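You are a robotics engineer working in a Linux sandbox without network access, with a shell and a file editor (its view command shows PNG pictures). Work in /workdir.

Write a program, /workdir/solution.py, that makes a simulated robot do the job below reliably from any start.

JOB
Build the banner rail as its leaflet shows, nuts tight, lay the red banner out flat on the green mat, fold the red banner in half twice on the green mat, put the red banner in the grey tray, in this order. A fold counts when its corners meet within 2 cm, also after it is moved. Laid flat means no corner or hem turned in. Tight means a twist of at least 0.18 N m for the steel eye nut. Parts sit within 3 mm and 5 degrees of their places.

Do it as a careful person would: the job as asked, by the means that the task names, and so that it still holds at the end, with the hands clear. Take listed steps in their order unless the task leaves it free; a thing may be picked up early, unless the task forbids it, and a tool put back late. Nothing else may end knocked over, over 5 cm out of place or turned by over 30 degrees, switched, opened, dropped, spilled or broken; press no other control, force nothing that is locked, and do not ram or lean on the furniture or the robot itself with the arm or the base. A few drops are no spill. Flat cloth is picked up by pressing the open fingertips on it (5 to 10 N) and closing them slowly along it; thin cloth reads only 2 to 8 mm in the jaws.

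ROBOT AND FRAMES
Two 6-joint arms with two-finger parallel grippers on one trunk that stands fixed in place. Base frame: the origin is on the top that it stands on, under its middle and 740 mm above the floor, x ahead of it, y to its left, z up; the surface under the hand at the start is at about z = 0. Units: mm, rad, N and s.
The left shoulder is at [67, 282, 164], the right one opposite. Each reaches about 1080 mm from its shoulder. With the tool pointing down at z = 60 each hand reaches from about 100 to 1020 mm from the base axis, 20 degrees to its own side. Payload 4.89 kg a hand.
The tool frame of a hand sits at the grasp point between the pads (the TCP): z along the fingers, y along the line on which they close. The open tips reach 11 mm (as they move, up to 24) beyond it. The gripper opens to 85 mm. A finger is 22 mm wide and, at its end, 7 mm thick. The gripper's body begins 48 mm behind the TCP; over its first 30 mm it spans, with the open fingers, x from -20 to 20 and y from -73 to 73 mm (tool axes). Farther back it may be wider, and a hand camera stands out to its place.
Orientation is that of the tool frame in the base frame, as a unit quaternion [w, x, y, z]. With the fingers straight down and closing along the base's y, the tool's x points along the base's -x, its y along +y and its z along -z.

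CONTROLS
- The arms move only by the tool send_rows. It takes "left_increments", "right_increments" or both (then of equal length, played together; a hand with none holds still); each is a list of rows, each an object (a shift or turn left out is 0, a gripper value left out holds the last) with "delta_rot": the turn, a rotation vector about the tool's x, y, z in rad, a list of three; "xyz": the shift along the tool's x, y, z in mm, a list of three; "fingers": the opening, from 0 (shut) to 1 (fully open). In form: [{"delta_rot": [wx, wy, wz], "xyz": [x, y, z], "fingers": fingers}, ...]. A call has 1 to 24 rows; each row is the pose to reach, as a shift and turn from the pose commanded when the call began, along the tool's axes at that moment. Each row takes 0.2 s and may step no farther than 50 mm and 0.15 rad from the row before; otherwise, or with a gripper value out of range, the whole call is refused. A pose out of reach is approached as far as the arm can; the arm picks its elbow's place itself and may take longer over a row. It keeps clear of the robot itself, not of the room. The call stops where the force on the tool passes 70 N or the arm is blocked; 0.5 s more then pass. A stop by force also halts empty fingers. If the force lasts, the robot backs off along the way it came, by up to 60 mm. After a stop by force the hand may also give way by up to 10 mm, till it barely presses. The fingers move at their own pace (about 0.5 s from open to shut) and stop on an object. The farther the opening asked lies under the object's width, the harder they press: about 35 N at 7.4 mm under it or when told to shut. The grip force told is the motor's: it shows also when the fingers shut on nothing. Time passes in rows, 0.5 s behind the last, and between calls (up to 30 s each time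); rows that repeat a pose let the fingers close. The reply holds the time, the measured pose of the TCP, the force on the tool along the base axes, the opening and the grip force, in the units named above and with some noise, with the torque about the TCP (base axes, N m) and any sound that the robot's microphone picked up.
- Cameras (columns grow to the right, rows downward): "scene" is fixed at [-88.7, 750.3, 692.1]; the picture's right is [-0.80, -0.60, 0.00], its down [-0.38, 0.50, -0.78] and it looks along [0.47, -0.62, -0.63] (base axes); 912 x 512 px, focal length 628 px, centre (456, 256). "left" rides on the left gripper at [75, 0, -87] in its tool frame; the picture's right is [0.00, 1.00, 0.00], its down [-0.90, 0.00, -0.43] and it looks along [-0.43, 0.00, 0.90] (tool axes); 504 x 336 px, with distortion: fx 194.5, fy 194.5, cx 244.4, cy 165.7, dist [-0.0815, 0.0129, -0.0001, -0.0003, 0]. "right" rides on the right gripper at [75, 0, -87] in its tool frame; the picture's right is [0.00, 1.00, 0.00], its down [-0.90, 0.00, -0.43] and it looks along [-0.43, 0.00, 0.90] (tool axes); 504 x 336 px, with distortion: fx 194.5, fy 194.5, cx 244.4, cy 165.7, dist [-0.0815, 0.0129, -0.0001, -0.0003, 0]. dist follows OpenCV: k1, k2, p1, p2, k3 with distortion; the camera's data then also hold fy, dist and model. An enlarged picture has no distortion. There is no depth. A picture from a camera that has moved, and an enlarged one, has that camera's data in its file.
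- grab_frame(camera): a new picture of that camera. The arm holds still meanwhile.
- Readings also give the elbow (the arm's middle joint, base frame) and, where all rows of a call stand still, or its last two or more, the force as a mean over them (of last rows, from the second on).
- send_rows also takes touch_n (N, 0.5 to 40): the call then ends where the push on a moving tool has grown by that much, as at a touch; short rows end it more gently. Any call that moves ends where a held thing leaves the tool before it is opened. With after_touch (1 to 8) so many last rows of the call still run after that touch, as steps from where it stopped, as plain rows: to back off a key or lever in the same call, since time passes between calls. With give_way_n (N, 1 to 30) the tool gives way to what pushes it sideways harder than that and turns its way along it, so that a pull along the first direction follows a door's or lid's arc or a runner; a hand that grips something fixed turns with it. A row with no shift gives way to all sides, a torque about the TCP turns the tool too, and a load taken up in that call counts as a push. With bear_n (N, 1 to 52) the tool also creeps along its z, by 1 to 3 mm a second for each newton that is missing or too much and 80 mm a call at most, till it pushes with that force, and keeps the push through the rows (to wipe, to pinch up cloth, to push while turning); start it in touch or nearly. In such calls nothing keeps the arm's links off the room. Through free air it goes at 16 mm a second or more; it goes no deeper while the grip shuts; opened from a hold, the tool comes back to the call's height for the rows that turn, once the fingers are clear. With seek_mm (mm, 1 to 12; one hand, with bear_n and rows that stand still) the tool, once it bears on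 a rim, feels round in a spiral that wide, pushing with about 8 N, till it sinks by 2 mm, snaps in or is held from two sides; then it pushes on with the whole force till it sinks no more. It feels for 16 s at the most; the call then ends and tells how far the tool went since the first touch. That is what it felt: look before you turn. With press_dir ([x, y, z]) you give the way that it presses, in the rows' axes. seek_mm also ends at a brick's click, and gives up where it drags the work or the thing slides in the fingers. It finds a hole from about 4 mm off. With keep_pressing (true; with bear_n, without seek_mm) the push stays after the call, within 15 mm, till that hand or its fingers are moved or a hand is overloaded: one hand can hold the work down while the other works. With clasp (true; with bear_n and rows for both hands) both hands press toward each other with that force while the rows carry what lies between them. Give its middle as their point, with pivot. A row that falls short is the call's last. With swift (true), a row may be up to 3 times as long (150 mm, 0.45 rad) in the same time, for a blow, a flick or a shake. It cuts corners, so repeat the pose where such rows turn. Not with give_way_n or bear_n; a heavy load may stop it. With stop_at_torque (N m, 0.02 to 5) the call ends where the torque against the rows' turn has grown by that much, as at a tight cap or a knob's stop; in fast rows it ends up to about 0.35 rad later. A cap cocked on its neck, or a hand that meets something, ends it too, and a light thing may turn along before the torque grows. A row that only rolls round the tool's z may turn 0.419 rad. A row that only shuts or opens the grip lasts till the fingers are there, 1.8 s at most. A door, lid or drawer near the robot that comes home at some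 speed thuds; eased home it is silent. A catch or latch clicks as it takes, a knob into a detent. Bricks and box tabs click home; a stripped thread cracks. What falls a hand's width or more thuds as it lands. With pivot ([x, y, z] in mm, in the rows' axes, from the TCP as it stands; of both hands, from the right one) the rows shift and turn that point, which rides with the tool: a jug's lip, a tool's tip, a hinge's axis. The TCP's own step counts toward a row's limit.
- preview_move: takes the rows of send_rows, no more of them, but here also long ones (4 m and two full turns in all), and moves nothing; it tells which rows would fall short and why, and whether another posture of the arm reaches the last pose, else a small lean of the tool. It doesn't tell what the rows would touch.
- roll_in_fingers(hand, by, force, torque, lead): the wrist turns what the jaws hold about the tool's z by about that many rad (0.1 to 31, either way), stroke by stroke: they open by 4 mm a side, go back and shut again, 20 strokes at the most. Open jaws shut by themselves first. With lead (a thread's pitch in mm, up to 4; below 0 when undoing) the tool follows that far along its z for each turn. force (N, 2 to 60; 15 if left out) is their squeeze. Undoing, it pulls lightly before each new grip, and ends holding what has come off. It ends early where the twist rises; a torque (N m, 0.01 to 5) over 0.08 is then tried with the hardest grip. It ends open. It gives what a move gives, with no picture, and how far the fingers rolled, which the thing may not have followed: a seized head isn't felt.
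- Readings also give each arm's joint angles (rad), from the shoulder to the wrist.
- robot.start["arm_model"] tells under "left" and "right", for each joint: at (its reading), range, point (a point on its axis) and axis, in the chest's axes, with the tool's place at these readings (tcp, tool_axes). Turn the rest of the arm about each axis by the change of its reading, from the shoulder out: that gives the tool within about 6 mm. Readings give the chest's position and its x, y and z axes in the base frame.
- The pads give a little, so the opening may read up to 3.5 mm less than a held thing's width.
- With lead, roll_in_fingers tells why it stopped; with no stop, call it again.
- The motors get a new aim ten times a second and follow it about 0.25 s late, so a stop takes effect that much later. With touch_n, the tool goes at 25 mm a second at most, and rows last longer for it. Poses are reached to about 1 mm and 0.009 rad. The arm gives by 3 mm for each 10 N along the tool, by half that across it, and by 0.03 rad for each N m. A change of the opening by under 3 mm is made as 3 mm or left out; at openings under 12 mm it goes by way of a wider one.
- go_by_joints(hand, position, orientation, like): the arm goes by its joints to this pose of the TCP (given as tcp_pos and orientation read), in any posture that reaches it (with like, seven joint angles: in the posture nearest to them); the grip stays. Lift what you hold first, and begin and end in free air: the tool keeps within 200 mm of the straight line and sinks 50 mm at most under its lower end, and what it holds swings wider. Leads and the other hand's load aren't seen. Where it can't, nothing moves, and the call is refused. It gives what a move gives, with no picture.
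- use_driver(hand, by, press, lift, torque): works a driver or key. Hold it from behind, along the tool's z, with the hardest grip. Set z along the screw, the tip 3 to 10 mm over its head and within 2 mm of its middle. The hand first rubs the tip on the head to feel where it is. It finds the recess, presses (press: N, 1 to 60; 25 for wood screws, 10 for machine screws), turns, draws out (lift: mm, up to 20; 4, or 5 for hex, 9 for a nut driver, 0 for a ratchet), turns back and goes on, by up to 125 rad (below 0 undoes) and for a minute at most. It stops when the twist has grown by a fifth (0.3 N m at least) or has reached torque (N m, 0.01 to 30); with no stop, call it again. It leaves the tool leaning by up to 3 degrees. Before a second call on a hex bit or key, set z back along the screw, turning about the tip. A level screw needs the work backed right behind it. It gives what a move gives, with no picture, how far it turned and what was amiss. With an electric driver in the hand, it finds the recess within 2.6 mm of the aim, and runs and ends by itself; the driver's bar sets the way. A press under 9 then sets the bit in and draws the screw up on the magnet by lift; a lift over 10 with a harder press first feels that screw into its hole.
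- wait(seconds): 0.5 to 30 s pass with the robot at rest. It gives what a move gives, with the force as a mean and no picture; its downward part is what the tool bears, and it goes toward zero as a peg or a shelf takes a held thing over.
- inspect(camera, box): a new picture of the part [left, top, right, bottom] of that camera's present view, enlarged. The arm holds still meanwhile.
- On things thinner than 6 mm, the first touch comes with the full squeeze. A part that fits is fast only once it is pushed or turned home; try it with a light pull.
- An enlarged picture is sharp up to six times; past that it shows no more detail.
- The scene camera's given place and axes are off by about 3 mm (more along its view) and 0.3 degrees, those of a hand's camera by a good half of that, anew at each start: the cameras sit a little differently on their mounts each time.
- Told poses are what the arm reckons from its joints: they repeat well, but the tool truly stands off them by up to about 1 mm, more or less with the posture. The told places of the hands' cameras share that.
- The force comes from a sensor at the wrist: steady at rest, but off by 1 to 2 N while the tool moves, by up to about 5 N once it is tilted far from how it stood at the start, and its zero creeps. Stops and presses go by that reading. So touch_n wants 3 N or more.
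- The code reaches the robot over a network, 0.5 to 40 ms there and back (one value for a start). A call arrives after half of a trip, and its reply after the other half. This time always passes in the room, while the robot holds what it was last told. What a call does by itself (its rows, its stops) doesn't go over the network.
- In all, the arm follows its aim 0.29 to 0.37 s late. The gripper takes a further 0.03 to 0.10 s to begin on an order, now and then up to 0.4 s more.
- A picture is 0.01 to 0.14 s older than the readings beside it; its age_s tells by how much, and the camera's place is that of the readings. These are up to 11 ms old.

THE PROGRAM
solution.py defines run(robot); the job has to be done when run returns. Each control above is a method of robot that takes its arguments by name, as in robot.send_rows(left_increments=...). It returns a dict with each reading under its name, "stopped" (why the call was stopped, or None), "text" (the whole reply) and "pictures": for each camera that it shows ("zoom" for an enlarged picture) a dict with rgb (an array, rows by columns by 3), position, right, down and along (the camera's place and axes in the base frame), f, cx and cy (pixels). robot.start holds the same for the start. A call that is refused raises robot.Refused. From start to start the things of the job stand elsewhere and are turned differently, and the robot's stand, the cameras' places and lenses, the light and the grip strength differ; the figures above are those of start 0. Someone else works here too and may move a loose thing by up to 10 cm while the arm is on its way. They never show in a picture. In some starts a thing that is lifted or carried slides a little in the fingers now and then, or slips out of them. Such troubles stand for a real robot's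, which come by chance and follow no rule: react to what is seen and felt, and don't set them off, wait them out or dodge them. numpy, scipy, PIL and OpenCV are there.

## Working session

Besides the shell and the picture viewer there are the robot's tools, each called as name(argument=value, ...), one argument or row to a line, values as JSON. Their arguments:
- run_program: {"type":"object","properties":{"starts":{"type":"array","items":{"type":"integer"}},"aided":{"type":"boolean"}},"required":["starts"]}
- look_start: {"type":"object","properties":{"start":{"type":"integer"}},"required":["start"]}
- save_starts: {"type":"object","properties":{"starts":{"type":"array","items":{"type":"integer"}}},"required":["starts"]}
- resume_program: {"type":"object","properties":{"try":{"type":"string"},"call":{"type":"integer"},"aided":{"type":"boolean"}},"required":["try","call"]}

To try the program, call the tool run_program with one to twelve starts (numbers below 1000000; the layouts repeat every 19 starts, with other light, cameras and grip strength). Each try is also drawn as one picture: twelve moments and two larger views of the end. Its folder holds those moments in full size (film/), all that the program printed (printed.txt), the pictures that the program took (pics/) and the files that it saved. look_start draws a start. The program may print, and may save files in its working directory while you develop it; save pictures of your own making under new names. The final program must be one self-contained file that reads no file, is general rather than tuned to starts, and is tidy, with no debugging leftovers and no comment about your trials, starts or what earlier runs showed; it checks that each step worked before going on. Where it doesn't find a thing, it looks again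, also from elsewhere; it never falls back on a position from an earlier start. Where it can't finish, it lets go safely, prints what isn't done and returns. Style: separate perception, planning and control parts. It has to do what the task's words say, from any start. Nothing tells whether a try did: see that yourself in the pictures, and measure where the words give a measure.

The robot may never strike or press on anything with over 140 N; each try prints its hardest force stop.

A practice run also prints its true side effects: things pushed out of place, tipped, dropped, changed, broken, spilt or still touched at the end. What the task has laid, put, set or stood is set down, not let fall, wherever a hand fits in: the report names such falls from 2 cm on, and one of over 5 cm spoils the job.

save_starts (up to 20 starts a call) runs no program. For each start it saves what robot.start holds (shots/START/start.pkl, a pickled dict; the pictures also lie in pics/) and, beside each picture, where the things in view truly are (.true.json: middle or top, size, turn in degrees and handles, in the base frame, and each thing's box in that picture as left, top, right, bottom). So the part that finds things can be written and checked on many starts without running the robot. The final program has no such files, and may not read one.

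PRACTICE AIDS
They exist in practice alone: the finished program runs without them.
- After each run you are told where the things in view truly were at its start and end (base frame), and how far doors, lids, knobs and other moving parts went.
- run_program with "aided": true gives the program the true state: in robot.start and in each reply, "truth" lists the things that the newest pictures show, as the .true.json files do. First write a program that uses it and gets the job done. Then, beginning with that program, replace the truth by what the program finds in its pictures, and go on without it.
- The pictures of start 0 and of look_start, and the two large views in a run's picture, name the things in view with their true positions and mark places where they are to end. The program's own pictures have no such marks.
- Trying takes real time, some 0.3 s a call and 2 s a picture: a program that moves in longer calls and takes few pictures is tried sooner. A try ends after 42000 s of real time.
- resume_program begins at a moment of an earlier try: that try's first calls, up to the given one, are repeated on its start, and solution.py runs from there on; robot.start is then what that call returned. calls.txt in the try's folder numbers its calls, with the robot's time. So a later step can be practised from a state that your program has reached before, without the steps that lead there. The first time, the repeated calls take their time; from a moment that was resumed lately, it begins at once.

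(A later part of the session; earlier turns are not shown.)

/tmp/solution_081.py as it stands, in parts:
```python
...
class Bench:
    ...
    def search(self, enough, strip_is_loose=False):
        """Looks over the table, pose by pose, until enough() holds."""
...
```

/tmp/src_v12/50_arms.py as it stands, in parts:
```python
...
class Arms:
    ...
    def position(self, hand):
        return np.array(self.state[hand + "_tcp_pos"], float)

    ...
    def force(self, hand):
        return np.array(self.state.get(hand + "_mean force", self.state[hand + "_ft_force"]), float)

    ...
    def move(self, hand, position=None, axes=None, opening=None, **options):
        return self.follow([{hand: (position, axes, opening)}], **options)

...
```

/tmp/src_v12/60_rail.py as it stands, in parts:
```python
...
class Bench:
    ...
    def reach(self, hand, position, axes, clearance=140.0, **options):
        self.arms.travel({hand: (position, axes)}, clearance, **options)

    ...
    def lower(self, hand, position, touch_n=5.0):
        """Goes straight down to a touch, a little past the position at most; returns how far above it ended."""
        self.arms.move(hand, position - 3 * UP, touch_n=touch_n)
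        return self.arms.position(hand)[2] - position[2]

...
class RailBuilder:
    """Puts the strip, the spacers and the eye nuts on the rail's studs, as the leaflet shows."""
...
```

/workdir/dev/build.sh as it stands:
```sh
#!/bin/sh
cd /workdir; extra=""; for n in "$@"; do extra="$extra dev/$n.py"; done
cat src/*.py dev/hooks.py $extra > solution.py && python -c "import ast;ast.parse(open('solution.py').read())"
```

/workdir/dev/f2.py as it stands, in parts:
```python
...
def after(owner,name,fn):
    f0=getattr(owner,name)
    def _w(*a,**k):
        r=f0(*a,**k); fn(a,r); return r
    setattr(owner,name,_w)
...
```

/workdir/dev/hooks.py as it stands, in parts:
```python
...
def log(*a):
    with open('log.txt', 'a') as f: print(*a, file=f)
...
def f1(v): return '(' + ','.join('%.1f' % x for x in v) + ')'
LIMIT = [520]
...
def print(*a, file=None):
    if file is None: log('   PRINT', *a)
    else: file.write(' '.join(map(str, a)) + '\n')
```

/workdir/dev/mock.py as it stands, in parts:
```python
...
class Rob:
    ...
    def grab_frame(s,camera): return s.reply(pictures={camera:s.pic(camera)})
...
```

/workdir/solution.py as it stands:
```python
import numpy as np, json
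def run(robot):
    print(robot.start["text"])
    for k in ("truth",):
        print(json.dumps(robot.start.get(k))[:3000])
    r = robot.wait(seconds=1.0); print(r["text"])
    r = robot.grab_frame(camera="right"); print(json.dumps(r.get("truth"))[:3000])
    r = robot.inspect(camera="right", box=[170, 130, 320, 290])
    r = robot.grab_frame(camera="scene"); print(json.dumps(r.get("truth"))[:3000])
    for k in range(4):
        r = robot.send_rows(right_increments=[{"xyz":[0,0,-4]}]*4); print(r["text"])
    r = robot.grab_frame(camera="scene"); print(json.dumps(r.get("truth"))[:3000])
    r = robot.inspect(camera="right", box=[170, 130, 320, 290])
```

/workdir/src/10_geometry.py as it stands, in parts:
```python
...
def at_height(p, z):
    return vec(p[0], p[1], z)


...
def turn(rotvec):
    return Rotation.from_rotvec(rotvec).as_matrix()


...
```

```bash
cd /workdir && sed -n 60,200p dev/f2.py; cat dev/v4.py dev/v6.py; cat dev/s5.py; cat > dev/n1.py <<'EOF'
# map of the nut's catch
CLOTH_TIME[0]=0; LIMIT[0]=900
def peek(self,tag):
    r=self.arms.robot.grab_frame(camera='scene'); tr=r.get('truth') or []
    log('   T',tag,*['%s%s/%s/%s'%(t['name'].split()[-1],f1(t.get('centre',t.get('top'))).replace('.0',''),t.get('yaw'),t.get('tilt')) for t in tr if t['name'] in('steel eye nut','banner rail')])
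_thread=RailBuilder.thread_on
def thread_on(self,xy,seat,turned):
    arms,bench,grasp=self.arms,self.bench,self.bench.held
    if grasp.part.kind!='standing nut': return _thread(self,xy,seat,turned)
    offset = grasp.axes.T @ (at_height(grasp.part.xy, grasp.part.floor) - grasp.position) * (1, 0, 1)
    axes = turn(UP * turned) @ grasp.axes
    seated = at_height(xy, seat) - axes @ offset
    above = seated + (STUD_TOP + 3 - seat) * UP
    bench.reach("right", above + 8 * UP, axes, above[2] + (40 if self.scene.posts else 15), step=60)
    arms.move("right", above, axes, step=12)
    log('   = MAP stud',f1(xy),'seated',f1(seated),'off',f1(offset),'x',f1(axes[:,0]))
    peek(self,'above')
    for j in range(-2,3):
        for i in range(-2,3):
            d=vec(i*0.7,j*0.7,0)
            arms.move('right',above+d,axes)
            p0=arms.position('right'); f0=arms.force('right')
            h=bench.lower('right',seated+d,3.0)
            log('   = probe %d %d'%(i,j),'start',f1(p0-seated),f1(f0),'end',f1(arms.position('right')-seated),f1(arms.force('right')))
            arms.move('right',above+d,axes,step=2.5)
    peek(self,'mapped')
    _thread(self,xy,seat,turned)
    peek(self,'on')
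RailBuilder.thread_on=thread_on
after(RailBuilder,'screw_down',lambda a,r:peek(a[0],'tight'))
EOF
dev/build.sh f2 v4 v6 f4 n1
```

```text
    if VERB[0] and control=='send_rows': logc('v')
    return r
_call2.__name__='_call'
Arms.call=_call2
for o,n in ((Folder,'first_fold'),(Folder,'second_fold'),(Stower,'stow')):
    before(o,n,lambda a:VERB.__setitem__(0,1))
before(Fingers,'look_over',lambda a:VERB.__setitem__(0,0)); after(Stower,'find_tray',lambda a,r:VERB.__setitem__(0,1))
def shot(arms,tag,cams=('scene','left','right')):
    for cam in cams:
        r=arms.robot.grab_frame(camera=cam); cv2.imwrite('x_%03d_%s_%s.png'%(CALLN[0],tag,cam),np.asarray(r['pictures'][cam]['rgb'])[...,::-1])
def variants(robot): pass
def go(robot):
    arms=Arms(robot); eyes=Eyes(arms); scene=Scene(); variants(robot)
    arms.travel({'left':(vec(400,400,330),tool(0)),'right':OVERVIEW},330)
    view=eyes.whole('right'); scene.mat=mat=find_mat([view]); scene.leaflet=arms.leaflet=find_leaflet(view,mat)
    scene.tray=find_tray(view,beside(mat),vec(260,200)); log('mat',show(mat),'tray',show(scene.tray))
    scene.rail=Box(on_mat(mat,0,335),0,RAIL_SIZE)
    BannerJob(arms,eyes,scene).do(); log('DONE')
LIMIT[0]=215
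run=guarded(go)
after(Folder,'find_near_corner',lambda a,r:log('   = near',f1(r),'drift',f1(r-a[1].near_corner())))
after(Stower,'clamp',lambda a,r:(log('   = WID%.1f'%a[0].arms.width('right')),shot(a[0].arms,'clamped',('right',))))
after(Stower,'raise_fold',lambda a,r:shot(a[0].arms,'arch',('right',)))
before(Packet,'clamping',lambda a:shot(TRUTH['arms'],'under',('right',)))
before(Stower,'stow',lambda a:TRUTH.__setitem__('arms',a[0].arms))
after(BannerJob,'is_stowed',lambda a,r:log('   = STOWED%d'%r))
before(Fingers,'find_raised_corner',lambda a:TRUTH.__setitem__('ears',[]))
after(Cloth,'tip_near',lambda a,r:TRUTH.get('ears',[]).append(r.gap))
after(Fingers,'find_raised_corner',lambda a,r:(log('   = raised',r,f1(TRUTH['ears'])),r is not None and log('   = EAR')))
import os
def start_no():
    try: return int(os.getcwd().rsplit('start',1)[-1])
    except ValueError: return 0
LIMIT[0]=520
def variants(robot):
    k=start_no()%2
    log('   = VAR%d'%k)
after(Sheet,'juts',lambda a,r:log('   = JUT%.0f,%.0f'%tuple(r)))
LIMIT[0]=150
```

run_program(
  starts=[378,379,380,381,382,383],
  aided=true,
)

```text
start 378: the program ran to its end; ended at 564 s after 402 calls; force stops 0; side effects: none; picture: runs/088_start378/film.png
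truly, at the start (base frame, mm): black clamp strip middle [303.0, 340.0, 5.0], turned 4.0 degrees; white nylon spacer middle [214.0, 421.0, 5.0], turned 60.0 degrees; white nylon spacer middle [422.0, 392.0, 5.0], turned 169.0 degrees; steel eye nut middle [490.0, 322.0, 8.0], turned 15.0 degrees; steel eye nut middle [407.0, 451.0, 8.0], turned 106.0 degrees; red banner middle [354.0, -109.0, 25.0], its own corners [[235.0, -165.0, 4.0], [343.0, -169.0, 5.0], [484.0, -204.0, 4.0], [401.0, -43.0, 16.0]], 25% lying open; green mat top [372.0, -100.0, 3.0], turned -90.0 degrees; grey tray top [475.0, -522.0, 4.0], turned -70.0 degrees; banner rail middle [372.0, 235.0, 29.0], turned 0.0 degrees; banner rail leaflet middle [644.0, 200.0, 133.0], turned -90.0 degrees
truly, at the end (base frame, mm): black clamp strip middle [371.0, 236.0, 28.0], turned 0.0 degrees; white nylon spacer middle [486.0, 236.0, 38.0], turned 87.0 degrees; white nylon spacer middle [256.0, 236.0, 38.0], turned 140.0 degrees; steel eye nut middle [256.0, 236.0, 63.0], turned 2.0 degrees; steel eye nut middle [486.0, 235.0, 63.0], turned -1.0 degrees; red banner middle [354.0, -109.0, 25.0], its own corners [[235.0, -165.0, 4.0], [343.0, -169.0, 5.0], [484.0, -204.0, 4.0], [401.0, -43.0, 16.0]], 25% lying open; green mat top [372.0, -100.0, 3.0], turned -90.0 degrees; grey tray top [475.0, -522.0, 4.0], turned -70.0 degrees; banner rail middle [371.0, 236.0, 29.0], turned 0.0 degrees; banner rail leaflet middle [644.0, 200.0, 133.0], turned -90.0 degrees

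start 379: the program ran to its end; ended at 518 s after 375 calls; force stops 0; side effects: none; picture: runs/088_start379/film.png
truly, at the start (base frame, mm): black clamp strip middle [372.0, 307.0, 5.0], turned 0.0 degrees; white nylon spacer middle [449.0, 355.0, 5.0], turned -151.0 degrees; steel eye nut middle [250.0, 361.0, 8.0], turned -32.0 degrees; steel eye nut middle [279.0, 450.0, 8.0], turned 72.0 degrees; red banner middle [447.0, -120.0, 23.0], its own corners [[352.0, -218.0, 4.0], [455.0, -202.0, 4.0], [529.0, -165.0, 4.0], [427.0, 10.0, 4.0]], 28% lying open; green mat top [372.0, -100.0, 3.0], turned -90.0 degrees; grey tray top [329.0, -503.0, 4.0], turned -95.0 degrees; banner rail leaflet middle [644.0, 200.0, 133.0], turned -90.0 degrees; banner rail middle [372.0, 235.0, 29.0], turned 0.0 degrees
truly, at the end (base frame, mm): black clamp strip middle [373.0, 236.0, 28.0], turned 0.0 degrees; white nylon spacer middle [258.0, 235.0, 38.0], turned 179.0 degrees; white nylon spacer middle [487.0, 235.0, 38.0], turned 168.0 degrees; steel eye nut middle [257.0, 236.0, 63.0], turned 0.0 degrees; steel eye nut middle [487.0, 236.0, 63.0], turned 1.0 degrees; red banner middle [447.0, -120.0, 23.0], its own corners [[352.0, -218.0, 4.0], [455.0, -202.0, 4.0], [529.0, -165.0, 4.0], [427.0, 10.0, 4.0]], 28% lying open; green mat top [372.0, -100.0, 3.0], turned -90.0 degrees; grey tray top [329.0, -503.0, 4.0], turned -95.0 degrees; banner rail middle [373.0, 236.0, 29.0], turned 0.0 degrees; banner rail leaflet middle [644.0, 200.0, 133.0], turned -90.0 degrees

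start 380: the program ran to its end; ended at 698 s after 520 calls; force stops 0; side effects: none; picture: runs/088_start380/film.png
truly, at the start (base frame, mm): black clamp strip middle [348.0, 297.0, 5.0], turned 1.0 degrees; white nylon spacer middle [121.0, 293.0, 5.0], turned 81.0 degrees; white nylon spacer middle [368.0, 423.0, 5.0], turned 15.0 degrees; steel eye nut middle [274.0, 437.0, 8.0], turned 161.0 degrees; steel eye nut middle [389.0, 364.0, 8.0], turned 29.0 degrees; red banner middle [347.0, -36.0, 23.0], its own corners [[218.0, -102.0, 4.0], [331.0, -54.0, 4.0], [498.0, -105.0, 4.0], [369.0, 24.0, 39.0]], 24% lying open; green mat top [372.0, -100.0, 3.0], turned -90.0 degrees; grey tray top [327.0, -535.0, 4.0], turned -103.0 degrees; banner rail leaflet middle [644.0, 200.0, 133.0], turned -90.0 degrees
truly, at the end (base frame, mm): black clamp strip middle [370.0, 236.0, 28.0], turned 0.0 degrees; white nylon spacer middle [255.0, 236.0, 38.0], turned -35.0 degrees; white nylon spacer middle [486.0, 236.0, 38.0], turned -88.0 degrees; steel eye nut middle [256.0, 236.0, 63.0], turned -108.0 degrees; steel eye nut middle [486.0, 235.0, 63.0], turned 0.0 degrees; red banner middle [347.0, -36.0, 23.0], its own corners [[218.0, -102.0, 4.0], [331.0, -54.0, 4.0], [498.0, -105.0, 4.0], [369.0, 24.0, 39.0]], 24% lying open; green mat top [372.0, -100.0, 3.0], turned -90.0 degrees; grey tray top [327.0, -535.0, 4.0], turned -103.0 degrees; banner rail middle [371.0, 236.0, 29.0], turned 0.0 degrees; banner rail leaflet middle [644.0, 200.0, 133.0], turned -90.0 degrees

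start 381: the program ran to its end; ended at 557 s after 424 calls; force stops 0; side effects: none; picture: runs/088_start381/film.png
truly, at the start (base frame, mm): black clamp strip middle [274.0, 326.0, 5.0], turned 2.0 degrees; white nylon spacer middle [481.0, 351.0, 5.0], turned 51.0 degrees; white nylon spacer middle [385.0, 391.0, 5.0], turned -67.0 degrees; steel eye nut middle [201.0, 441.0, 8.0], turned -91.0 degrees; steel eye nut middle [267.0, 393.0, 8.0], turned -107.0 degrees; red banner middle [366.0, -69.0, 24.0], its own corners [[283.0, -182.0, 4.0], [388.0, -138.0, 4.0], [530.0, -93.0, 4.0], [363.0, -4.0, 37.0]], 23% lying open; green mat top [372.0, -100.0, 3.0], turned -90.0 degrees; grey tray top [387.0, -535.0, 4.0], turned -96.0 degrees; banner rail leaflet middle [648.0, 215.0, 133.0], turned -91.0 degrees; banner rail middle [372.0, 235.0, 29.0], turned 0.0 degrees
truly, at the end (base frame, mm): black clamp strip middle [371.0, 235.0, 28.0], turned 0.0 degrees; white nylon spacer middle [256.0, 235.0, 38.0], turned -6.0 degrees; white nylon spacer middle [486.0, 236.0, 38.0], turned -120.0 degrees; steel eye nut middle [486.0, 236.0, 63.0], turned -29.0 degrees; steel eye nut middle [256.0, 236.0, 63.0], turned -2.0 degrees; red banner middle [366.0, -69.0, 24.0], its own corners [[283.0, -182.0, 4.0], [388.0, -138.0, 4.0], [530.0, -93.0, 4.0], [363.0, -4.0, 37.0]], 23% lying open; green mat top [372.0, -100.0, 3.0], turned -90.0 degrees; grey tray top [387.0, -535.0, 4.0], turned -96.0 degrees; banner rail middle [371.0, 236.0, 29.0], turned 0.0 degrees; banner rail leaflet middle [648.0, 215.0, 133.0], turned -91.0 degrees

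start 382: the program ran to its end; ended at 553 s after 386 calls; force stops 0; side effects: none; picture: runs/088_start382/film.png
truly, at the start (base frame, mm): black clamp strip middle [368.0, 299.0, 5.0], turned -2.0 degrees; white nylon spacer middle [593.0, 460.0, 5.0], turned 127.0 degrees; white nylon spacer middle [242.0, 399.0, 5.0], turned -10.0 degrees; steel eye nut middle [485.0, 400.0, 8.0], turned 90.0 degrees; steel eye nut middle [328.0, 450.0, 8.0], turned 117.0 degrees; red banner middle [361.0, -112.0, 27.0], its own corners [[287.0, -202.0, 4.0], [369.0, -169.0, 4.0], [480.0, -174.0, 7.0], [373.0, -75.0, 52.0]], 21% lying open; green mat top [372.0, -100.0, 3.0], turned -90.0 degrees; grey tray top [452.0, -519.0, 4.0], turned -91.0 degrees; banner rail leaflet middle [644.0, 200.0, 133.0], turned -90.0 degrees
truly, at the end (base frame, mm): black clamp strip middle [372.0, 236.0, 28.0], turned 0.0 degrees; white nylon spacer middle [487.0, 235.0, 38.0], turned -47.0 degrees; white nylon spacer middle [257.0, 235.0, 38.0], turned 165.0 degrees; steel eye nut middle [257.0, 236.0, 63.0], turned -5.0 degrees; steel eye nut middle [487.0, 235.0, 63.0], turned -1.0 degrees; red banner middle [361.0, -112.0, 27.0], its own corners [[287.0, -202.0, 4.0], [369.0, -169.0, 4.0], [480.0, -174.0, 7.0], [373.0, -75.0, 52.0]], 21% lying open; green mat top [372.0, -100.0, 3.0], turned -90.0 degrees; grey tray top [452.0, -519.0, 4.0], turned -91.0 degrees; banner rail middle [372.0, 236.0, 29.0], turned 0.0 degrees; banner rail leaflet middle [644.0, 200.0, 133.0], turned -90.0 degrees

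start 383: the program ran to its end; ended at 549 s after 395 calls; force stops 0; side effects: none; picture: runs/088_start383/film.png
truly, at the start (base frame, mm): black clamp strip middle [281.0, 273.0, 5.0], turned -8.0 degrees; white nylon spacer middle [319.0, 386.0, 5.0], turned -124.0 degrees; white nylon spacer middle [304.0, 342.0, 5.0], turned -88.0 degrees; steel eye nut middle [383.0, 407.0, 8.0], turned 104.0 degrees; steel eye nut middle [250.0, 381.0, 8.0], turned 20.0 degrees; red banner middle [312.0, -154.0, 25.0], its own corners [[256.0, -279.0, 4.0], [343.0, -218.0, 4.0], [473.0, -159.0, 4.0], [303.0, -81.0, 16.0]], 25% lying open; green mat top [322.0, -150.0, 3.0], turned -90.0 degrees; grey tray top [424.0, -589.0, 4.0], turned -95.0 degrees; banner rail leaflet middle [599.0, 197.0, 133.0], turned -90.0 degrees; banner rail middle [322.0, 185.0, 29.0], turned 0.0 degrees
truly, at the end (base frame, mm): black clamp strip middle [322.0, 186.0, 28.0], turned 0.0 degrees; white nylon spacer middle [207.0, 185.0, 38.0], turned -157.0 degrees; steel eye nut middle [437.0, 186.0, 63.0], turned 0.0 degrees; steel eye nut middle [207.0, 186.0, 63.0], turned 2.0 degrees; red banner middle [312.0, -154.0, 25.0], its own corners [[256.0, -279.0, 4.0], [343.0, -218.0, 4.0], [473.0, -159.0, 4.0], [303.0, -81.0, 16.0]], 25% lying open; green mat top [322.0, -150.0, 3.0], turned -90.0 degrees; grey tray top [424.0, -589.0, 4.0], turned -95.0 degrees; banner rail middle [322.0, 186.0, 29.0], turned 0.0 degrees; banner rail leaflet middle [599.0, 197.0, 133.0], turned -90.0 degrees
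```

```bash
cd /workdir && cp /tmp/solution_081.py solution.py && cat > dev/mp.py <<'EOF'
import glob,re,sys
import numpy as np
for f in sorted(glob.glob('runs/%s_*/log.txt'%sys.argv[1])):
    print('=====',f); G={}
    for l in open(f):
        if '= MAP' in l or l.startswith('   T ') or 'PRINT' in l or 'seek' in l and 'fit_nut' in l: print(l.rstrip()[:190])
        m=re.search(r'= probe (-?\d) (-?\d) start \((.*?)\) \((.*?)\) end \((.*?)\) \((.*?)\)',l)
        if m:
            G[int(m[1]),int(m[2])]=[np.array(m[k].split(','),float) for k in (3,4,5,6)]
            if len(G)==25:
                for j in range(-2,3): print('     ',*['%5.1f'%G[i,j][2][2] for i in range(-2,3)],'  | F0z',*['%4.1f'%G[i,j][1][2] for i in range(-2,3)],' | Fz',*['%4.1f'%G[i,j][3][2] for i in range(-2,3)],'| err',np.round(np.mean([G[i,j][2][:2]-0.7*np.array([i,j]) for i in range(-2,3)],0),1))
                G={}
EOF
python dev/mp.py 088
```

```text
===== runs/088_start378/log.txt
   PRINT trying again: a move was cut short: stopped in row 7 (right hand): the held thing left the tool; the commanded pose is now the measured one
   = MAP stud (256.9,235.9) seated (256.7,235.8,89.3) off (0.0,0.0,40.5) x (1.0,0.1,0.0)
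   T above nut(256,236,74)/6.0/0 nut(407,451,8)/106.0/107 rail(372,235,29)/0.0/0
        1.9  -0.1  -0.1  -0.1   0.0   | F0z -0.4 -0.3 -0.5 -0.9 -2.2  | Fz  1.4  0.7  1.2  1.0  0.2 | err [0.1 0.2]
        0.0  -0.1   0.1   0.2   0.3   | F0z -2.7 -0.3 -0.5 -0.3 -2.8  | Fz  0.6 -0.3  1.0  0.9 -0.1 | err [0.3 0.1]
        0.1   0.3   0.3   2.4   2.4   | F0z -2.8 -0.4 -0.3 -0.2 -0.3  | Fz  0.2 -0.2  0.6  1.2  1.0 | err [ 0.  -0.1]
        0.3   2.3   0.1   2.2   2.2   | F0z -0.4 -0.5 -0.7 -0.4 -0.3  | Fz  1.1  0.8  0.4  0.4  0.9 | err [0.1 0.1]
        2.1   2.2   2.2   2.0   2.0   | F0z -0.3 -0.3 -0.3 -0.3 -0.7  | Fz  0.9  0.8  0.8  1.0  0.5 | err [-0.   0.2]
   T mapped nut(259,237,74)/6.0/1 nut(407,451,8)/106.0/107 rail(371,236,29)/0.0/0
   T on nut(257,236,69)/6.0/0 nut(407,451,8)/106.0/107 rail(372,236,29)/0.0/0
   T tight nut(257,236,63)/2.0/0 nut(407,451,8)/106.0/107 rail(372,235,29)/0.0/0
   = MAP stud (486.8,235.0) seated (487.4,235.1,89.8) off (-0.7,0.0,41.0) x (1.0,0.1,0.0)
   T above nut(257,236,63)/2.0/0 nut(486,235,73)/6.0/0 rail(372,235,29)/0.0/0
        2.3   2.3   0.3   0.4   0.2   | F0z -0.2 -0.2 -0.1  0.0 -0.1  | Fz  1.2  1.5  1.1  0.8  1.0 | err [0.  0.1]
        2.5   2.3   2.4   0.3   0.3   | F0z -0.3 -0.4 -0.6 -0.2  0.1  | Fz  1.1  1.0  1.1  1.0  1.4 | err [0. 0.]
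        2.5   2.3   2.6   2.3   0.4   | F0z -0.3 -0.5 -0.3 -0.1 -0.1  | Fz  1.1  1.0  0.9  1.4  1.0 | err [ 0.1 -0. ]
        2.4   2.4   2.3   2.3   2.4   | F0z  0.3  0.0 -0.2 -0.9 -0.3  | Fz  1.2  1.1  0.9  1.3  1.2 | err [-0.  0.]
        2.3   2.4   2.3   2.3   2.3   | F0z -0.2  0.0  0.1  0.1 -0.1  | Fz  1.1  1.0  1.2  1.2  1.1 | err [0.1 0.1]
   T mapped nut(258,234,63)/2.0/0 nut(487,237,74)/6.0/1 rail(373,234,29)/0.0/0
   T on nut(256,234,63)/2.0/0 nut(486,234,69)/6.0/0 rail(371,234,29)/0.0/0
   T tight nut(256,236,63)/2.0/0 nut(486,235,63)/-1.0/0 rail(371,236,29)/0.0/0
===== runs/088_start379/log.txt
   = MAP stud (257.6,236.3) seated (257.1,236.3,89.8) off (0.7,0.0,41.0) x (1.0,0.1,-0.0)
   T above nut(258,237,74)/6.0/0 nut(279,450,8)/72.0/107 rail(372,235,29)/0.0/0
       -0.2   2.2   1.9   2.1   2.0   | F0z -0.3 -0.3 -0.5  0.0  0.0  | Fz  1.1  1.3  0.8  1.2  0.8 | err [ 0.2 -0. ]
       -0.0  -0.0  -0.1   2.5   2.0   | F0z -0.2 -0.8 -2.5 -2.4 -0.3  | Fz  1.0  0.6  0.9 -1.8  1.4 | err [-0.1  0. ]
        1.9  -0.0   0.9  -0.1   2.1   | F0z -0.3 -0.7 -0.6 -0.7 -0.6  | Fz  0.8  0.8 -1.7  0.8  0.7 | err [-0.1 -0.2]
        2.0   1.9   0.2   1.7   1.9   | F0z -0.7 -0.4 -0.7 -0.7  0.0  | Fz  0.8  0.6  0.9  0.9  0.5 | err [ 0.2 -0.1]
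        1.9   1.9   2.1   1.7   1.7   | F0z -0.4 -0.9 -0.1  0.0 -0.6  | Fz  0.2  0.7  1.3  0.9  1.3 | err [0. 0.]
   T mapped nut(259,237,74)/6.0/1 nut(279,450,8)/72.0/107 rail(372,236,29)/0.0/0
   T on nut(258,236,69)/6.0/0 nut(279,450,8)/72.0/107 rail(373,236,29)/0.0/0
   T tight nut(257,236,63)/0.0/0 nut(279,450,8)/72.0/107 rail(372,236,29)/0.0/0
   = MAP stud (488.5,236.9) seated (489.3,237.0,89.8) off (-0.7,-0.0,41.0) x (1.0,0.1,-0.0)
   T above nut(257,236,63)/0.0/0 nut(489,237,74)/6.0/0 rail(372,236,29)/0.0/0
       -0.3   1.9   1.9   1.8   1.9   | F0z -0.3 -0.2 -0.7 -0.7 -0.7  | Fz  0.6  0.7  0.8  0.7  0.8 | err [0.1 0.2]
       -0.1   1.9   2.0   1.6   1.8   | F0z -0.7 -0.6 -0.6 -1.1 -0.9  | Fz  0.2  0.2  0.0 -0.3  0.2 | err [-0.1  0.1]
        1.9   1.9   1.7   1.6   1.7   | F0z -0.7 -0.7 -0.6 -0.4 -0.7  | Fz  0.5  0.5  0.5  0.5  0.9 | err [0.1 0.1]
        1.6   1.7   1.6   1.5   1.5   | F0z -0.7 -0.3 -0.9 -0.6 -1.0  | Fz  0.4  0.3  0.6  0.8  0.2 | err [ 0.  -0.1]
        1.5   1.7   1.5   1.2   1.6   | F0z -0.6 -0.8  0.1 -1.0 -0.9  | Fz  0.2  1.1  0.4  0.8  0.3 | err [0.1 0.2]
   T mapped nut(258,234,63)/0.0/0 nut(491,238,74)/6.0/1 rail(373,235,29)/0.0/0
   T on nut(258,237,63)/0.0/1 nut(488,237,69)/6.0/1 rail(373,236,29)/0.0/1
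   T tight nut(257,236,63)/0.0/0 nut(487,236,63)/1.0/0 rail(373,236,29)/0.0/0
===== runs/088_start380/log.txt
   PRINT trying again: the standing nut slipped
   = MAP stud (254.7,234.7) seated (255.8,234.7,89.7) off (-1.3,0.0,40.9) x (1.0,0.1,0.0)
   T above nut(274,437,8)/161.0/107 nut(254,234,74)/-174.0/0 rail(371,235,29)/0.0/0
        1.9   2.0   2.2   1.9   1.7   | F0z -0.8 -1.0 -0.6 -0.3 -1.1  | Fz  0.6  0.5  0.8  0.7  0.5 | err [-0.   0.1]
        1.7   1.8   1.5   1.5   1.5   | F0z -1.0 -0.6 -0.7 -0.6 -0.3  | Fz  0.8  0.9  0.5  0.9  0.4 | err [ 0.2 -0.1]
        1.6   1.4   1.3   1.4   1.4   | F0z -0.3 -0.6 -0.7 -1.0 -0.8  | Fz  0.5  0.5  0.2  0.9  0.3 | err [0. 0.]
        1.3   1.3   1.1   1.2   1.1   | F0z -0.8 -1.0 -1.1 -0.6 -0.6  | Fz  0.5  0.3  0.7  1.1  0.3 | err [0. 0.]
        0.9   0.9   1.0   0.9   1.0   | F0z -0.8 -0.4 -0.9 -0.8 -0.6  | Fz  0.1  0.3  0.7  0.3  0.1 | err [0.1 0. ]
   T mapped nut(274,437,8)/161.0/107 nut(255,236,75)/-174.0/1 rail(371,235,29)/0.0/0
   T on nut(274,437,8)/161.0/107 nut(254,235,71)/-174.0/0 rail(371,235,29)/0.0/0
   PRINT trying again: the nut did not come tight
   = MAP stud (254.7,234.7) seated (255.0,234.7,89.5) off (-0.5,0.0,40.7) x (1.0,0.1,0.0)
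   T above nut(253,235,73)/6.0/0 nut(230,177,9)/153.0/112 rail(371,235,29)/0.0/0
        1.7   1.6   1.7   1.8   1.6   | F0z -0.6 -0.5 -0.6 -0.4 -0.9  | Fz  1.2  0.7  1.0  1.1  1.0 | err [0.  0.1]
        1.4   1.7   1.7   1.4   1.7   | F0z -0.7 -0.5 -0.1 -1.0 -0.3  | Fz  0.7  1.1  0.6  0.8  0.5 | err [-0. -0.]
        1.6   1.4   1.5   1.2   1.3   | F0z -0.7 -0.7 -0.8 -0.3 -0.7  | Fz  1.0  1.2  0.8  1.0  0.7 | err [0.1 0.1]
        1.2   1.0   1.1   1.0   0.8   | F0z -0.5 -0.8 -0.7 -0.9 -0.8  | Fz  0.3  0.3  0.6  0.8  0.9 | err [ 0. -0.]
        0.9   0.7   0.8   0.7   0.8   | F0z -0.6 -0.4 -0.7 -0.2 -0.4  | Fz -0.2  0.0  0.0  0.6  0.6 | err [0.  0.2]
   T mapped nut(254,236,75)/6.0/0 nut(230,177,9)/153.0/112 rail(371,235,29)/0.0/0
   T on nut(253,234,71)/6.0/0 nut(230,177,9)/153.0/112 rail(371,235,29)/0.0/0
   T tight nut(256,236,63)/-108.0/0 nut(230,177,9)/153.0/112 rail(371,235,29)/0.0/0
   = MAP stud (484.5,234.7) seated (484.8,234.7,89.5) off (-0.4,0.0,40.7) x (1.0,0.1,0.0)
   T above nut(256,236,63)/-108.0/0 nut(484,234,74)/6.0/0 rail(371,235,29)/0.0/0
        2.3   2.1   2.1   1.9   1.9   | F0z -0.4 -0.9 -0.8 -0.7 -0.9  | Fz  1.0  0.6  0.5  0.9  0.7 | err [-0. -0.]
        1.8   1.7   1.8   1.7   1.8   | F0z -0.8 -0.8 -0.8 -0.7 -0.5  | Fz  1.0  1.0  0.6  0.9  0.8 | err [-0.1  0. ]
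        1.6   1.8   1.6   1.5  -0.9   | F0z -0.6 -0.8 -0.9 -0.9 -0.7  | Fz  0.2  0.6  1.1  0.4  0.5 | err [0.2 0.1]
        3.4   3.9   4.9   3.3   4.4   | F0z -1.6 -2.4 -1.5 -1.1 -1.7  | Fz -2.4 -1.5 -0.9 -1.6 -1.8 | err [ 0.8 -0.2]
        3.8   2.6   5.2   4.7   1.7   | F0z -0.4 -1.8 -1.0 -2.1 -1.4  | Fz -2.5 -2.3 -1.6 -2.9 -2.3 | err [ 0.7 -0.2]
   T mapped nut(255,236,64)/-108.0/1 nut(485,236,74)/6.0/1 rail(371,236,32)/0.0/1
   T on nut(256,235,63)/-109.0/0 nut(486,234,69)/6.0/0 rail(371,235,29)/0.0/0
   T tight nut(256,236,63)/-108.0/0 nut(486,235,63)/0.0/0 rail(371,236,29)/0.0/0
===== runs/088_start381/log.txt
   PRINT trying again: the fingers missed the flat spacer
   PRINT trying again: the flat spacer is no longer where it was seen
   = MAP stud (255.4,235.7) seated (255.4,235.5,89.6) off (0.0,0.0,40.8) x (1.0,0.1,0.0)
   T above nut(201,441,8)/-91.0/107 nut(255,235,74)/5.0/0 rail(372,235,29)/0.0/0
        2.0   2.0   1.9   1.8   1.7   | F0z  0.0 -1.1 -0.3 -0.8 -0.7  | Fz  0.5  0.8  1.0  1.0  0.3 | err [0.1 0. ]
        1.7   1.7   1.4   1.2   1.2   | F0z -0.4 -0.1 -0.5 -0.4 -0.8  | Fz  0.9  0.7  1.0  0.4  0.7 | err [-0.2 -0. ]
        0.9   0.9   0.9   1.0  -1.1   | F0z -0.4 -0.8 -0.6 -0.1 -0.3  | Fz  0.9  0.9  0.5  0.9  0.6 | err [-0.1  0.1]
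        2.0   0.9  -1.4   0.7  -1.5   | F0z -2.5 -1.1 -1.2 -0.6 -0.7  | Fz -4.2  1.0 -2.3  0.9 -0.2 | err [0.2 0.2]
        0.7   0.4  -1.4  -1.7   0.2   | F0z -0.9 -1.1 -0.9 -0.8 -0.8  | Fz  0.9  0.6  0.7  0.1  0.5 | err [0.2 0.2]
   T mapped nut(201,441,8)/-91.0/107 nut(256,236,76)/5.0/0 rail(371,235,29)/0.0/0
   T on nut(201,441,8)/-91.0/107 nut(256,235,69)/5.0/0 rail(371,235,29)/0.0/0
   T tight nut(201,441,8)/-91.0/107 nut(256,235,63)/-2.0/0 rail(371,235,29)/0.0/0
   = MAP stud (484.9,236.1) seated (484.9,236.2,89.5) off (-0.2,-0.0,40.7) x (1.0,0.1,0.0)
   T above nut(484,235,73)/6.0/1 nut(256,235,63)/-2.0/0 rail(371,235,29)/0.0/0
        2.1   2.3   2.0   2.0   1.8   | F0z -0.6 -0.4 -1.0 -0.4 -0.3  | Fz  1.0  1.0  0.1  0.8  0.8 | err [0.1 0.1]
        1.8   1.6   1.7  -0.4  -0.2   | F0z -0.7 -0.7 -0.5 -0.5 -3.3  | Fz  1.1  0.7  0.1 -1.0  0.1 | err [-0.  0.]
        3.9   4.8   5.1   4.2   3.6   | F0z -1.5 -1.3 -1.7 -1.0 -1.7  | Fz -1.5 -1.9 -1.5 -0.9 -2.0 | err [0.1 0.1]
        4.6   4.5   3.2   1.5   1.1   | F0z -1.1 -1.1 -3.1 -0.2  0.0  | Fz -2.2 -2.6 -1.7  0.7  0.5 | err [ 0.4 -0. ]
        1.6   1.3   1.3   1.1   1.3   | F0z -0.5 -1.3 -0.4 -0.8 -0.8  | Fz  0.4  0.7  0.8  0.5  0.8 | err [-0.1 -0.1]
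   T mapped nut(487,237,75)/6.0/1 nut(256,235,63)/-2.0/0 rail(371,235,29)/0.0/0
   T on nut(485,236,71)/6.0/1 nut(256,235,63)/-2.0/0 rail(371,235,29)/0.0/0
   T tight nut(486,236,63)/-29.0/0 nut(256,236,63)/-2.0/0 rail(371,236,29)/0.0/0
===== runs/088_start382/log.txt
   = MAP stud (256.1,234.5) seated (256.1,234.3,90.0) off (-0.1,0.0,41.2) x (1.0,0.1,0.0)
   T above nut(256,234,74)/5.0/1 nut(328,450,8)/117.0/107 rail(371,234,29)/0.0/0
        2.0   1.9   1.9  -0.2   1.8   | F0z  0.0  0.0 -0.3 -0.6  0.0  | Fz  1.4  0.8  1.2  1.1  0.9 | err [-0.  0.]
        1.7   1.7   1.7   1.6  -0.4   | F0z -0.8 -0.1 -0.2 -0.3  0.1  | Fz  1.5  1.0  0.6  0.8  1.8 | err [0. 0.]
        1.3   1.6  -0.5  -0.6  -0.4   | F0z -2.7 -0.6 -0.1  0.0 -0.8  | Fz -3.6  0.9  1.1  1.1  1.1 | err [0.2 0.2]
       -0.7   1.6  -0.6  -0.4   0.0   | F0z -3.1 -0.6 -0.7 -0.7 -0.6  | Fz  0.6  0.8  1.2  0.6  0.5 | err [ 0.2 -0.1]
       -0.3   1.8  -0.1  -0.2   1.8   | F0z -3.2  0.1 -0.4 -0.8 -0.2  | Fz  0.0  0.8  0.8  0.6  1.0 | err [0.3 0. ]
   T mapped nut(257,235,74)/5.0/0 nut(328,450,8)/117.0/107 rail(371,235,29)/0.0/0
   T on nut(256,234,69)/5.0/0 nut(328,450,8)/117.0/107 rail(371,234,29)/0.0/0
   T tight nut(256,236,63)/-5.0/0 nut(328,450,8)/117.0/107 rail(372,235,29)/0.0/0
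   = MAP stud (486.8,235.0) seated (486.4,235.2,90.1) off (0.2,-0.0,41.3) x (1.0,0.1,0.0)
   T above nut(256,236,63)/-5.0/0 nut(487,235,74)/6.0/0 rail(372,235,29)/0.0/0
        2.3   0.3   2.2   2.3   2.1   | F0z  0.2 -0.2  0.5 -0.1  0.0  | Fz  1.4  1.2  1.0  1.2  0.9 | err [ 0.2 -0.1]
       -0.2   0.2   0.2   0.2   0.1   | F0z  0.1  0.0 -2.6 -0.2 -0.1  | Fz  1.1  1.3  0.6  1.0  1.0 | err [-0.1  0.1]
        2.3   2.3   2.2   0.1  -0.1   | F0z -0.1  0.1 -0.2 -0.4 -0.3  | Fz  1.2  1.4  0.7  1.2  1.6 | err [ 0.2 -0. ]
        2.3   2.1   0.2   0.0   0.1   | F0z  0.2  0.0  0.1 -2.8 -0.4  | Fz  1.0  1.2  1.1 -0.1  0.9 | err [-0.  -0.1]
        2.3   2.2   2.3   2.0   1.7   | F0z  0.0  0.1 -0.2 -0.1  0.2  | Fz  0.9  0.4  1.4  1.4  0.9 | err [0.2 0. ]
   T mapped nut(258,235,63)/-4.0/0 nut(487,237,74)/6.0/1 rail(373,235,29)/0.0/0
   T on nut(258,237,63)/-5.0/1 nut(488,237,69)/6.0/1 rail(373,236,29)/0.0/1
   T tight nut(257,236,63)/-5.0/0 nut(487,235,63)/-1.0/0 rail(372,236,29)/0.0/0
===== runs/088_start383/log.txt
   PRINT trying again: the fingers missed the standing nut
   PRINT trying again: the standing nut is no longer where it was seen
   = MAP stud (208.1,186.4) seated (207.9,186.4,89.5) off (0.1,-0.0,40.7) x (1.0,0.1,0.0)
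   T above nut(383,407,8)/104.0/107 nut(208,187,74)/6.0/0 rail(321,185,29)/0.0/0
        0.1   2.2   2.0   1.9   2.0   | F0z -0.1 -1.4 -0.9 -0.4 -0.6  | Fz  0.4  0.6  0.7  0.6  1.0 | err [0.1 0.1]
        0.0   0.6   0.1   1.6   0.6   | F0z -1.2 -1.3 -0.4 -3.7 -2.8  | Fz  0.5 -2.2  0.6 -1.7 -1.4 | err [-0.2 -0.2]
        0.2   0.1   2.0   1.9   2.1   | F0z -3.2 -0.6 -1.0 -0.2 -0.7  | Fz  0.4  0.2  0.6  0.1 -0.2 | err [0.2 0. ]
        0.2   2.0   2.0   2.1   1.8   | F0z -1.0 -0.7 -1.0 -0.9 -1.0  | Fz  0.6  0.1  0.9  1.0  0.0 | err [ 0.1 -0.3]
        2.0   1.8   1.9   1.9   1.9   | F0z -1.1 -1.2 -0.5 -1.1 -0.6  | Fz  0.9  1.2  0.4  0.3  0.0 | err [ 0.1 -0.1]
   T mapped nut(383,407,8)/104.0/107 nut(209,189,74)/5.0/1 rail(321,186,29)/0.0/0
   T on nut(383,407,8)/104.0/107 nut(207,186,69)/5.0/0 rail(323,185,29)/0.0/0
   T tight nut(383,407,8)/104.0/107 nut(206,186,63)/2.0/0 rail(321,185,29)/0.0/0
   PRINT trying again: a move was cut short: stopped in row 8 (right hand): the held thing left the tool; the commanded pose is now the measured one
   = MAP stud (436.9,185.2) seated (437.8,185.6,90.2) off (-0.8,0.0,41.4) x (1.0,0.1,-0.0)
   T above nut(434,185,74)/6.0/0 nut(206,186,63)/2.0/0 rail(321,185,29)/0.0/0
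        2.3   2.2   1.0   0.4   2.3   | F0z -1.3 -0.7 -1.4 -1.1 -1.1  | Fz  0.8  0.3 -3.8  0.0  0.1 | err [-0.1  0.1]
        2.4   0.2   0.5   0.3   0.2   | F0z -1.7 -1.1 -1.0 -1.3 -1.2  | Fz  0.3  0.2 -0.2  0.5 -0.1 | err [0.1 0. ]
        2.6   2.5   2.6   0.4   0.5   | F0z -1.4 -1.3 -0.9 -1.6 -2.2  | Fz  0.3  0.3 -0.1 -0.1  0.5 | err [0.  0.1]
        3.9   4.3   3.0   1.6   0.4   | F0z -2.6 -3.9 -2.4 -3.9 -1.2  | Fz -2.1 -2.2 -2.2 -2.6  0.3 | err [-0.2 -0.3]
        2.6   2.6   2.5   0.5   0.7   | F0z -1.6 -0.9 -2.1 -1.1 -1.6  | Fz  0.0  0.0  0.1  0.2  0.3 | err [0.2 0. ]
   T mapped nut(437,187,73)/5.0/1 nut(207,184,63)/2.0/0 rail(323,185,29)/0.0/0
   T on nut(436,188,69)/5.0/2 nut(206,187,63)/2.0/2 rail(322,186,29)/0.0/2
   T tight nut(437,186,63)/0.0/0 nut(207,186,63)/2.0/0 rail(322,186,29)/0.0/0
```

```bash
cd /workdir && grep -n "def by_tips" -A8 src/*.py; grep -n "TIP_\|posts" src/*.py | cut -c1-170; sed -n 1,16p src/22_shapes.py; grep -n "class Box" -A25 src/10_geometry.py src/2*.py | cut -d- -f3- | head -40; grep -n "def leveled" -A6 src/*.py
```

```text
src/45_pinches.py:40:def by_tips(tips, axes):
src/45_pinches.py-41-    """The pose at which the shut fingertips are at this point."""
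src/45_pinches.py-42-    return tips - TIP_REACH * axes[:, 2], axes
src/45_pinches.py-43-
src/45_pinches.py-44-
src/45_pinches.py-45-def in_reach(hand, tips, axes):
src/45_pinches.py-46-    """A pose in the air; near its own base the hand has to lean away from it."""
src/45_pinches.py-47-    away = heading(tips[:2] - ARM_BASE[hand])
src/45_pinches.py-48-    for lean in np.arange(0, 0.9, 0.02):
src/24_find.py:87:def find_specks(view, centre, half, covered, posts):
src/24_find.py:88:    """Places of small things that stand out from the table or the mat, clear of covered boxes and of posts."""
src/24_find.py:99:    for top in posts:
src/40_grasps.py:87:    posts = [(post - grasp.position) @ grasp.axes for post in scene.posts]
src/40_grasps.py:92:            + 6 * sum(abs(x) < 40 and abs(y) < 85 and z < -42 for x, y, z in posts)
src/45_pinches.py:6:TIP_REACH = finger_reach(0)
src/45_pinches.py:42:    return tips - TIP_REACH * axes[:, 2], axes
src/45_pinches.py:338:                    - (WRIST_TO_TCP + TIP_REACH) * (one.axes[:, 2] - another.axes[:, 2])) > 195 for share in (0, 1))
src/52_eyes.py:41:    """What has been seen on the table; posts are the tops of mounted nuts, missed the grasps that failed."""
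src/52_eyes.py:45:        self.parts, self.studs, self.posts, self.missed = [], [], [], []
src/60_rail.py:64:                for xy in find_specks(view, centre, half + 25, covered, scene.posts):
src/60_rail.py:188:        self.reach(hand, position + 16 * UP, axes, 130 if self.scene.posts else 95, step=60)
src/60_rail.py:277:            self.achieve(lambda: self.fit_nut(index), lambda: len(self.scene.posts) > index, "an eye nut is not tight")
src/60_rail.py:359:        bench.reach("right", above + 8 * UP, axes, above[2] + (40 if self.scene.posts else 15), step=60)
src/60_rail.py:398:        if self.scene.posts:
src/60_rail.py:405:        self.scene.posts.append(at_height(self.home[index], seat + EYE_HEIGHT + EYE_RADIUS + EYE_WIRE))
src/70_cloth.py:56:        return position + TIP_REACH * axes[:, 2]

# ======================================================================================
# Perception: the parts of the rail kit
# ======================================================================================

MAT_SIZE, MAT_TOP = vec(560, 340), 3.0
LEAFLET_DEPTH, LEAFLET_SLOPE = 195.0, 1.38
RAIL_SIZE, RAIL_TOP = vec(300, 30), 24.5
STUD_OFFSET, STUD_TOP = 115.0, 51.0
STRIP_SIZE, STRIP_THICKNESS = vec(300, 28), 9.0
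SPACER_RADIUS, SPACER_HEIGHT = 9.0, 10.0
NUT_RADIUS, NUT_BASE_HEIGHT = 11.0, 10.2
EYE_HEIGHT, EYE_RADIUS, EYE_WIRE = 24.4, 11.4, 2.9
NUT_DROOP = math.radians(17)


src/24_find.py:3:class Box:
    """A level rectangle: centre, heading of its long side and size."""

    def __init__(self, xy, angle, size):
        self.xy, self.angle, self.size = np.asarray(xy, float), angle, np.asarray(size, float)
        self.basis = np.array([direction(angle), across(direction(angle))])

    def point(self, along, side=0.0):
        return self.xy + vec(along, side) @ self.basis

    def local(self, points):
        return (np.asarray(points, float)[..., :2] - self.xy) @ self.basis.T

    def outside(self, points):
        """How far the points lie outside; below 0 within."""
        return (np.abs(self.local(points)) - self.size / 2).max(-1)


def box_round(plan, mask):
    (x, y), size, degrees = cv2.minAreaRect(np.argwhere(mask)[:, ::-1].astype(np.float32))
    angle = heading(plan.basis[0]) + math.radians(degrees) + (math.pi / 2 if size[0] < size[1] else 0)
    return Box(plan.point((x, y)), wrap(angle, math.pi), (vec(max(size), min(size)) + 1) * plan.pitch)


def find_mat(views):
    plans = [Plan(view, vec(380, 0), vec(450, 700), MAT_TOP, 2.0) for view in views]
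src/10_geometry.py:125:def leveled(axes):
src/10_geometry.py-126-    return tool(split_yaw(axes)[0])
```

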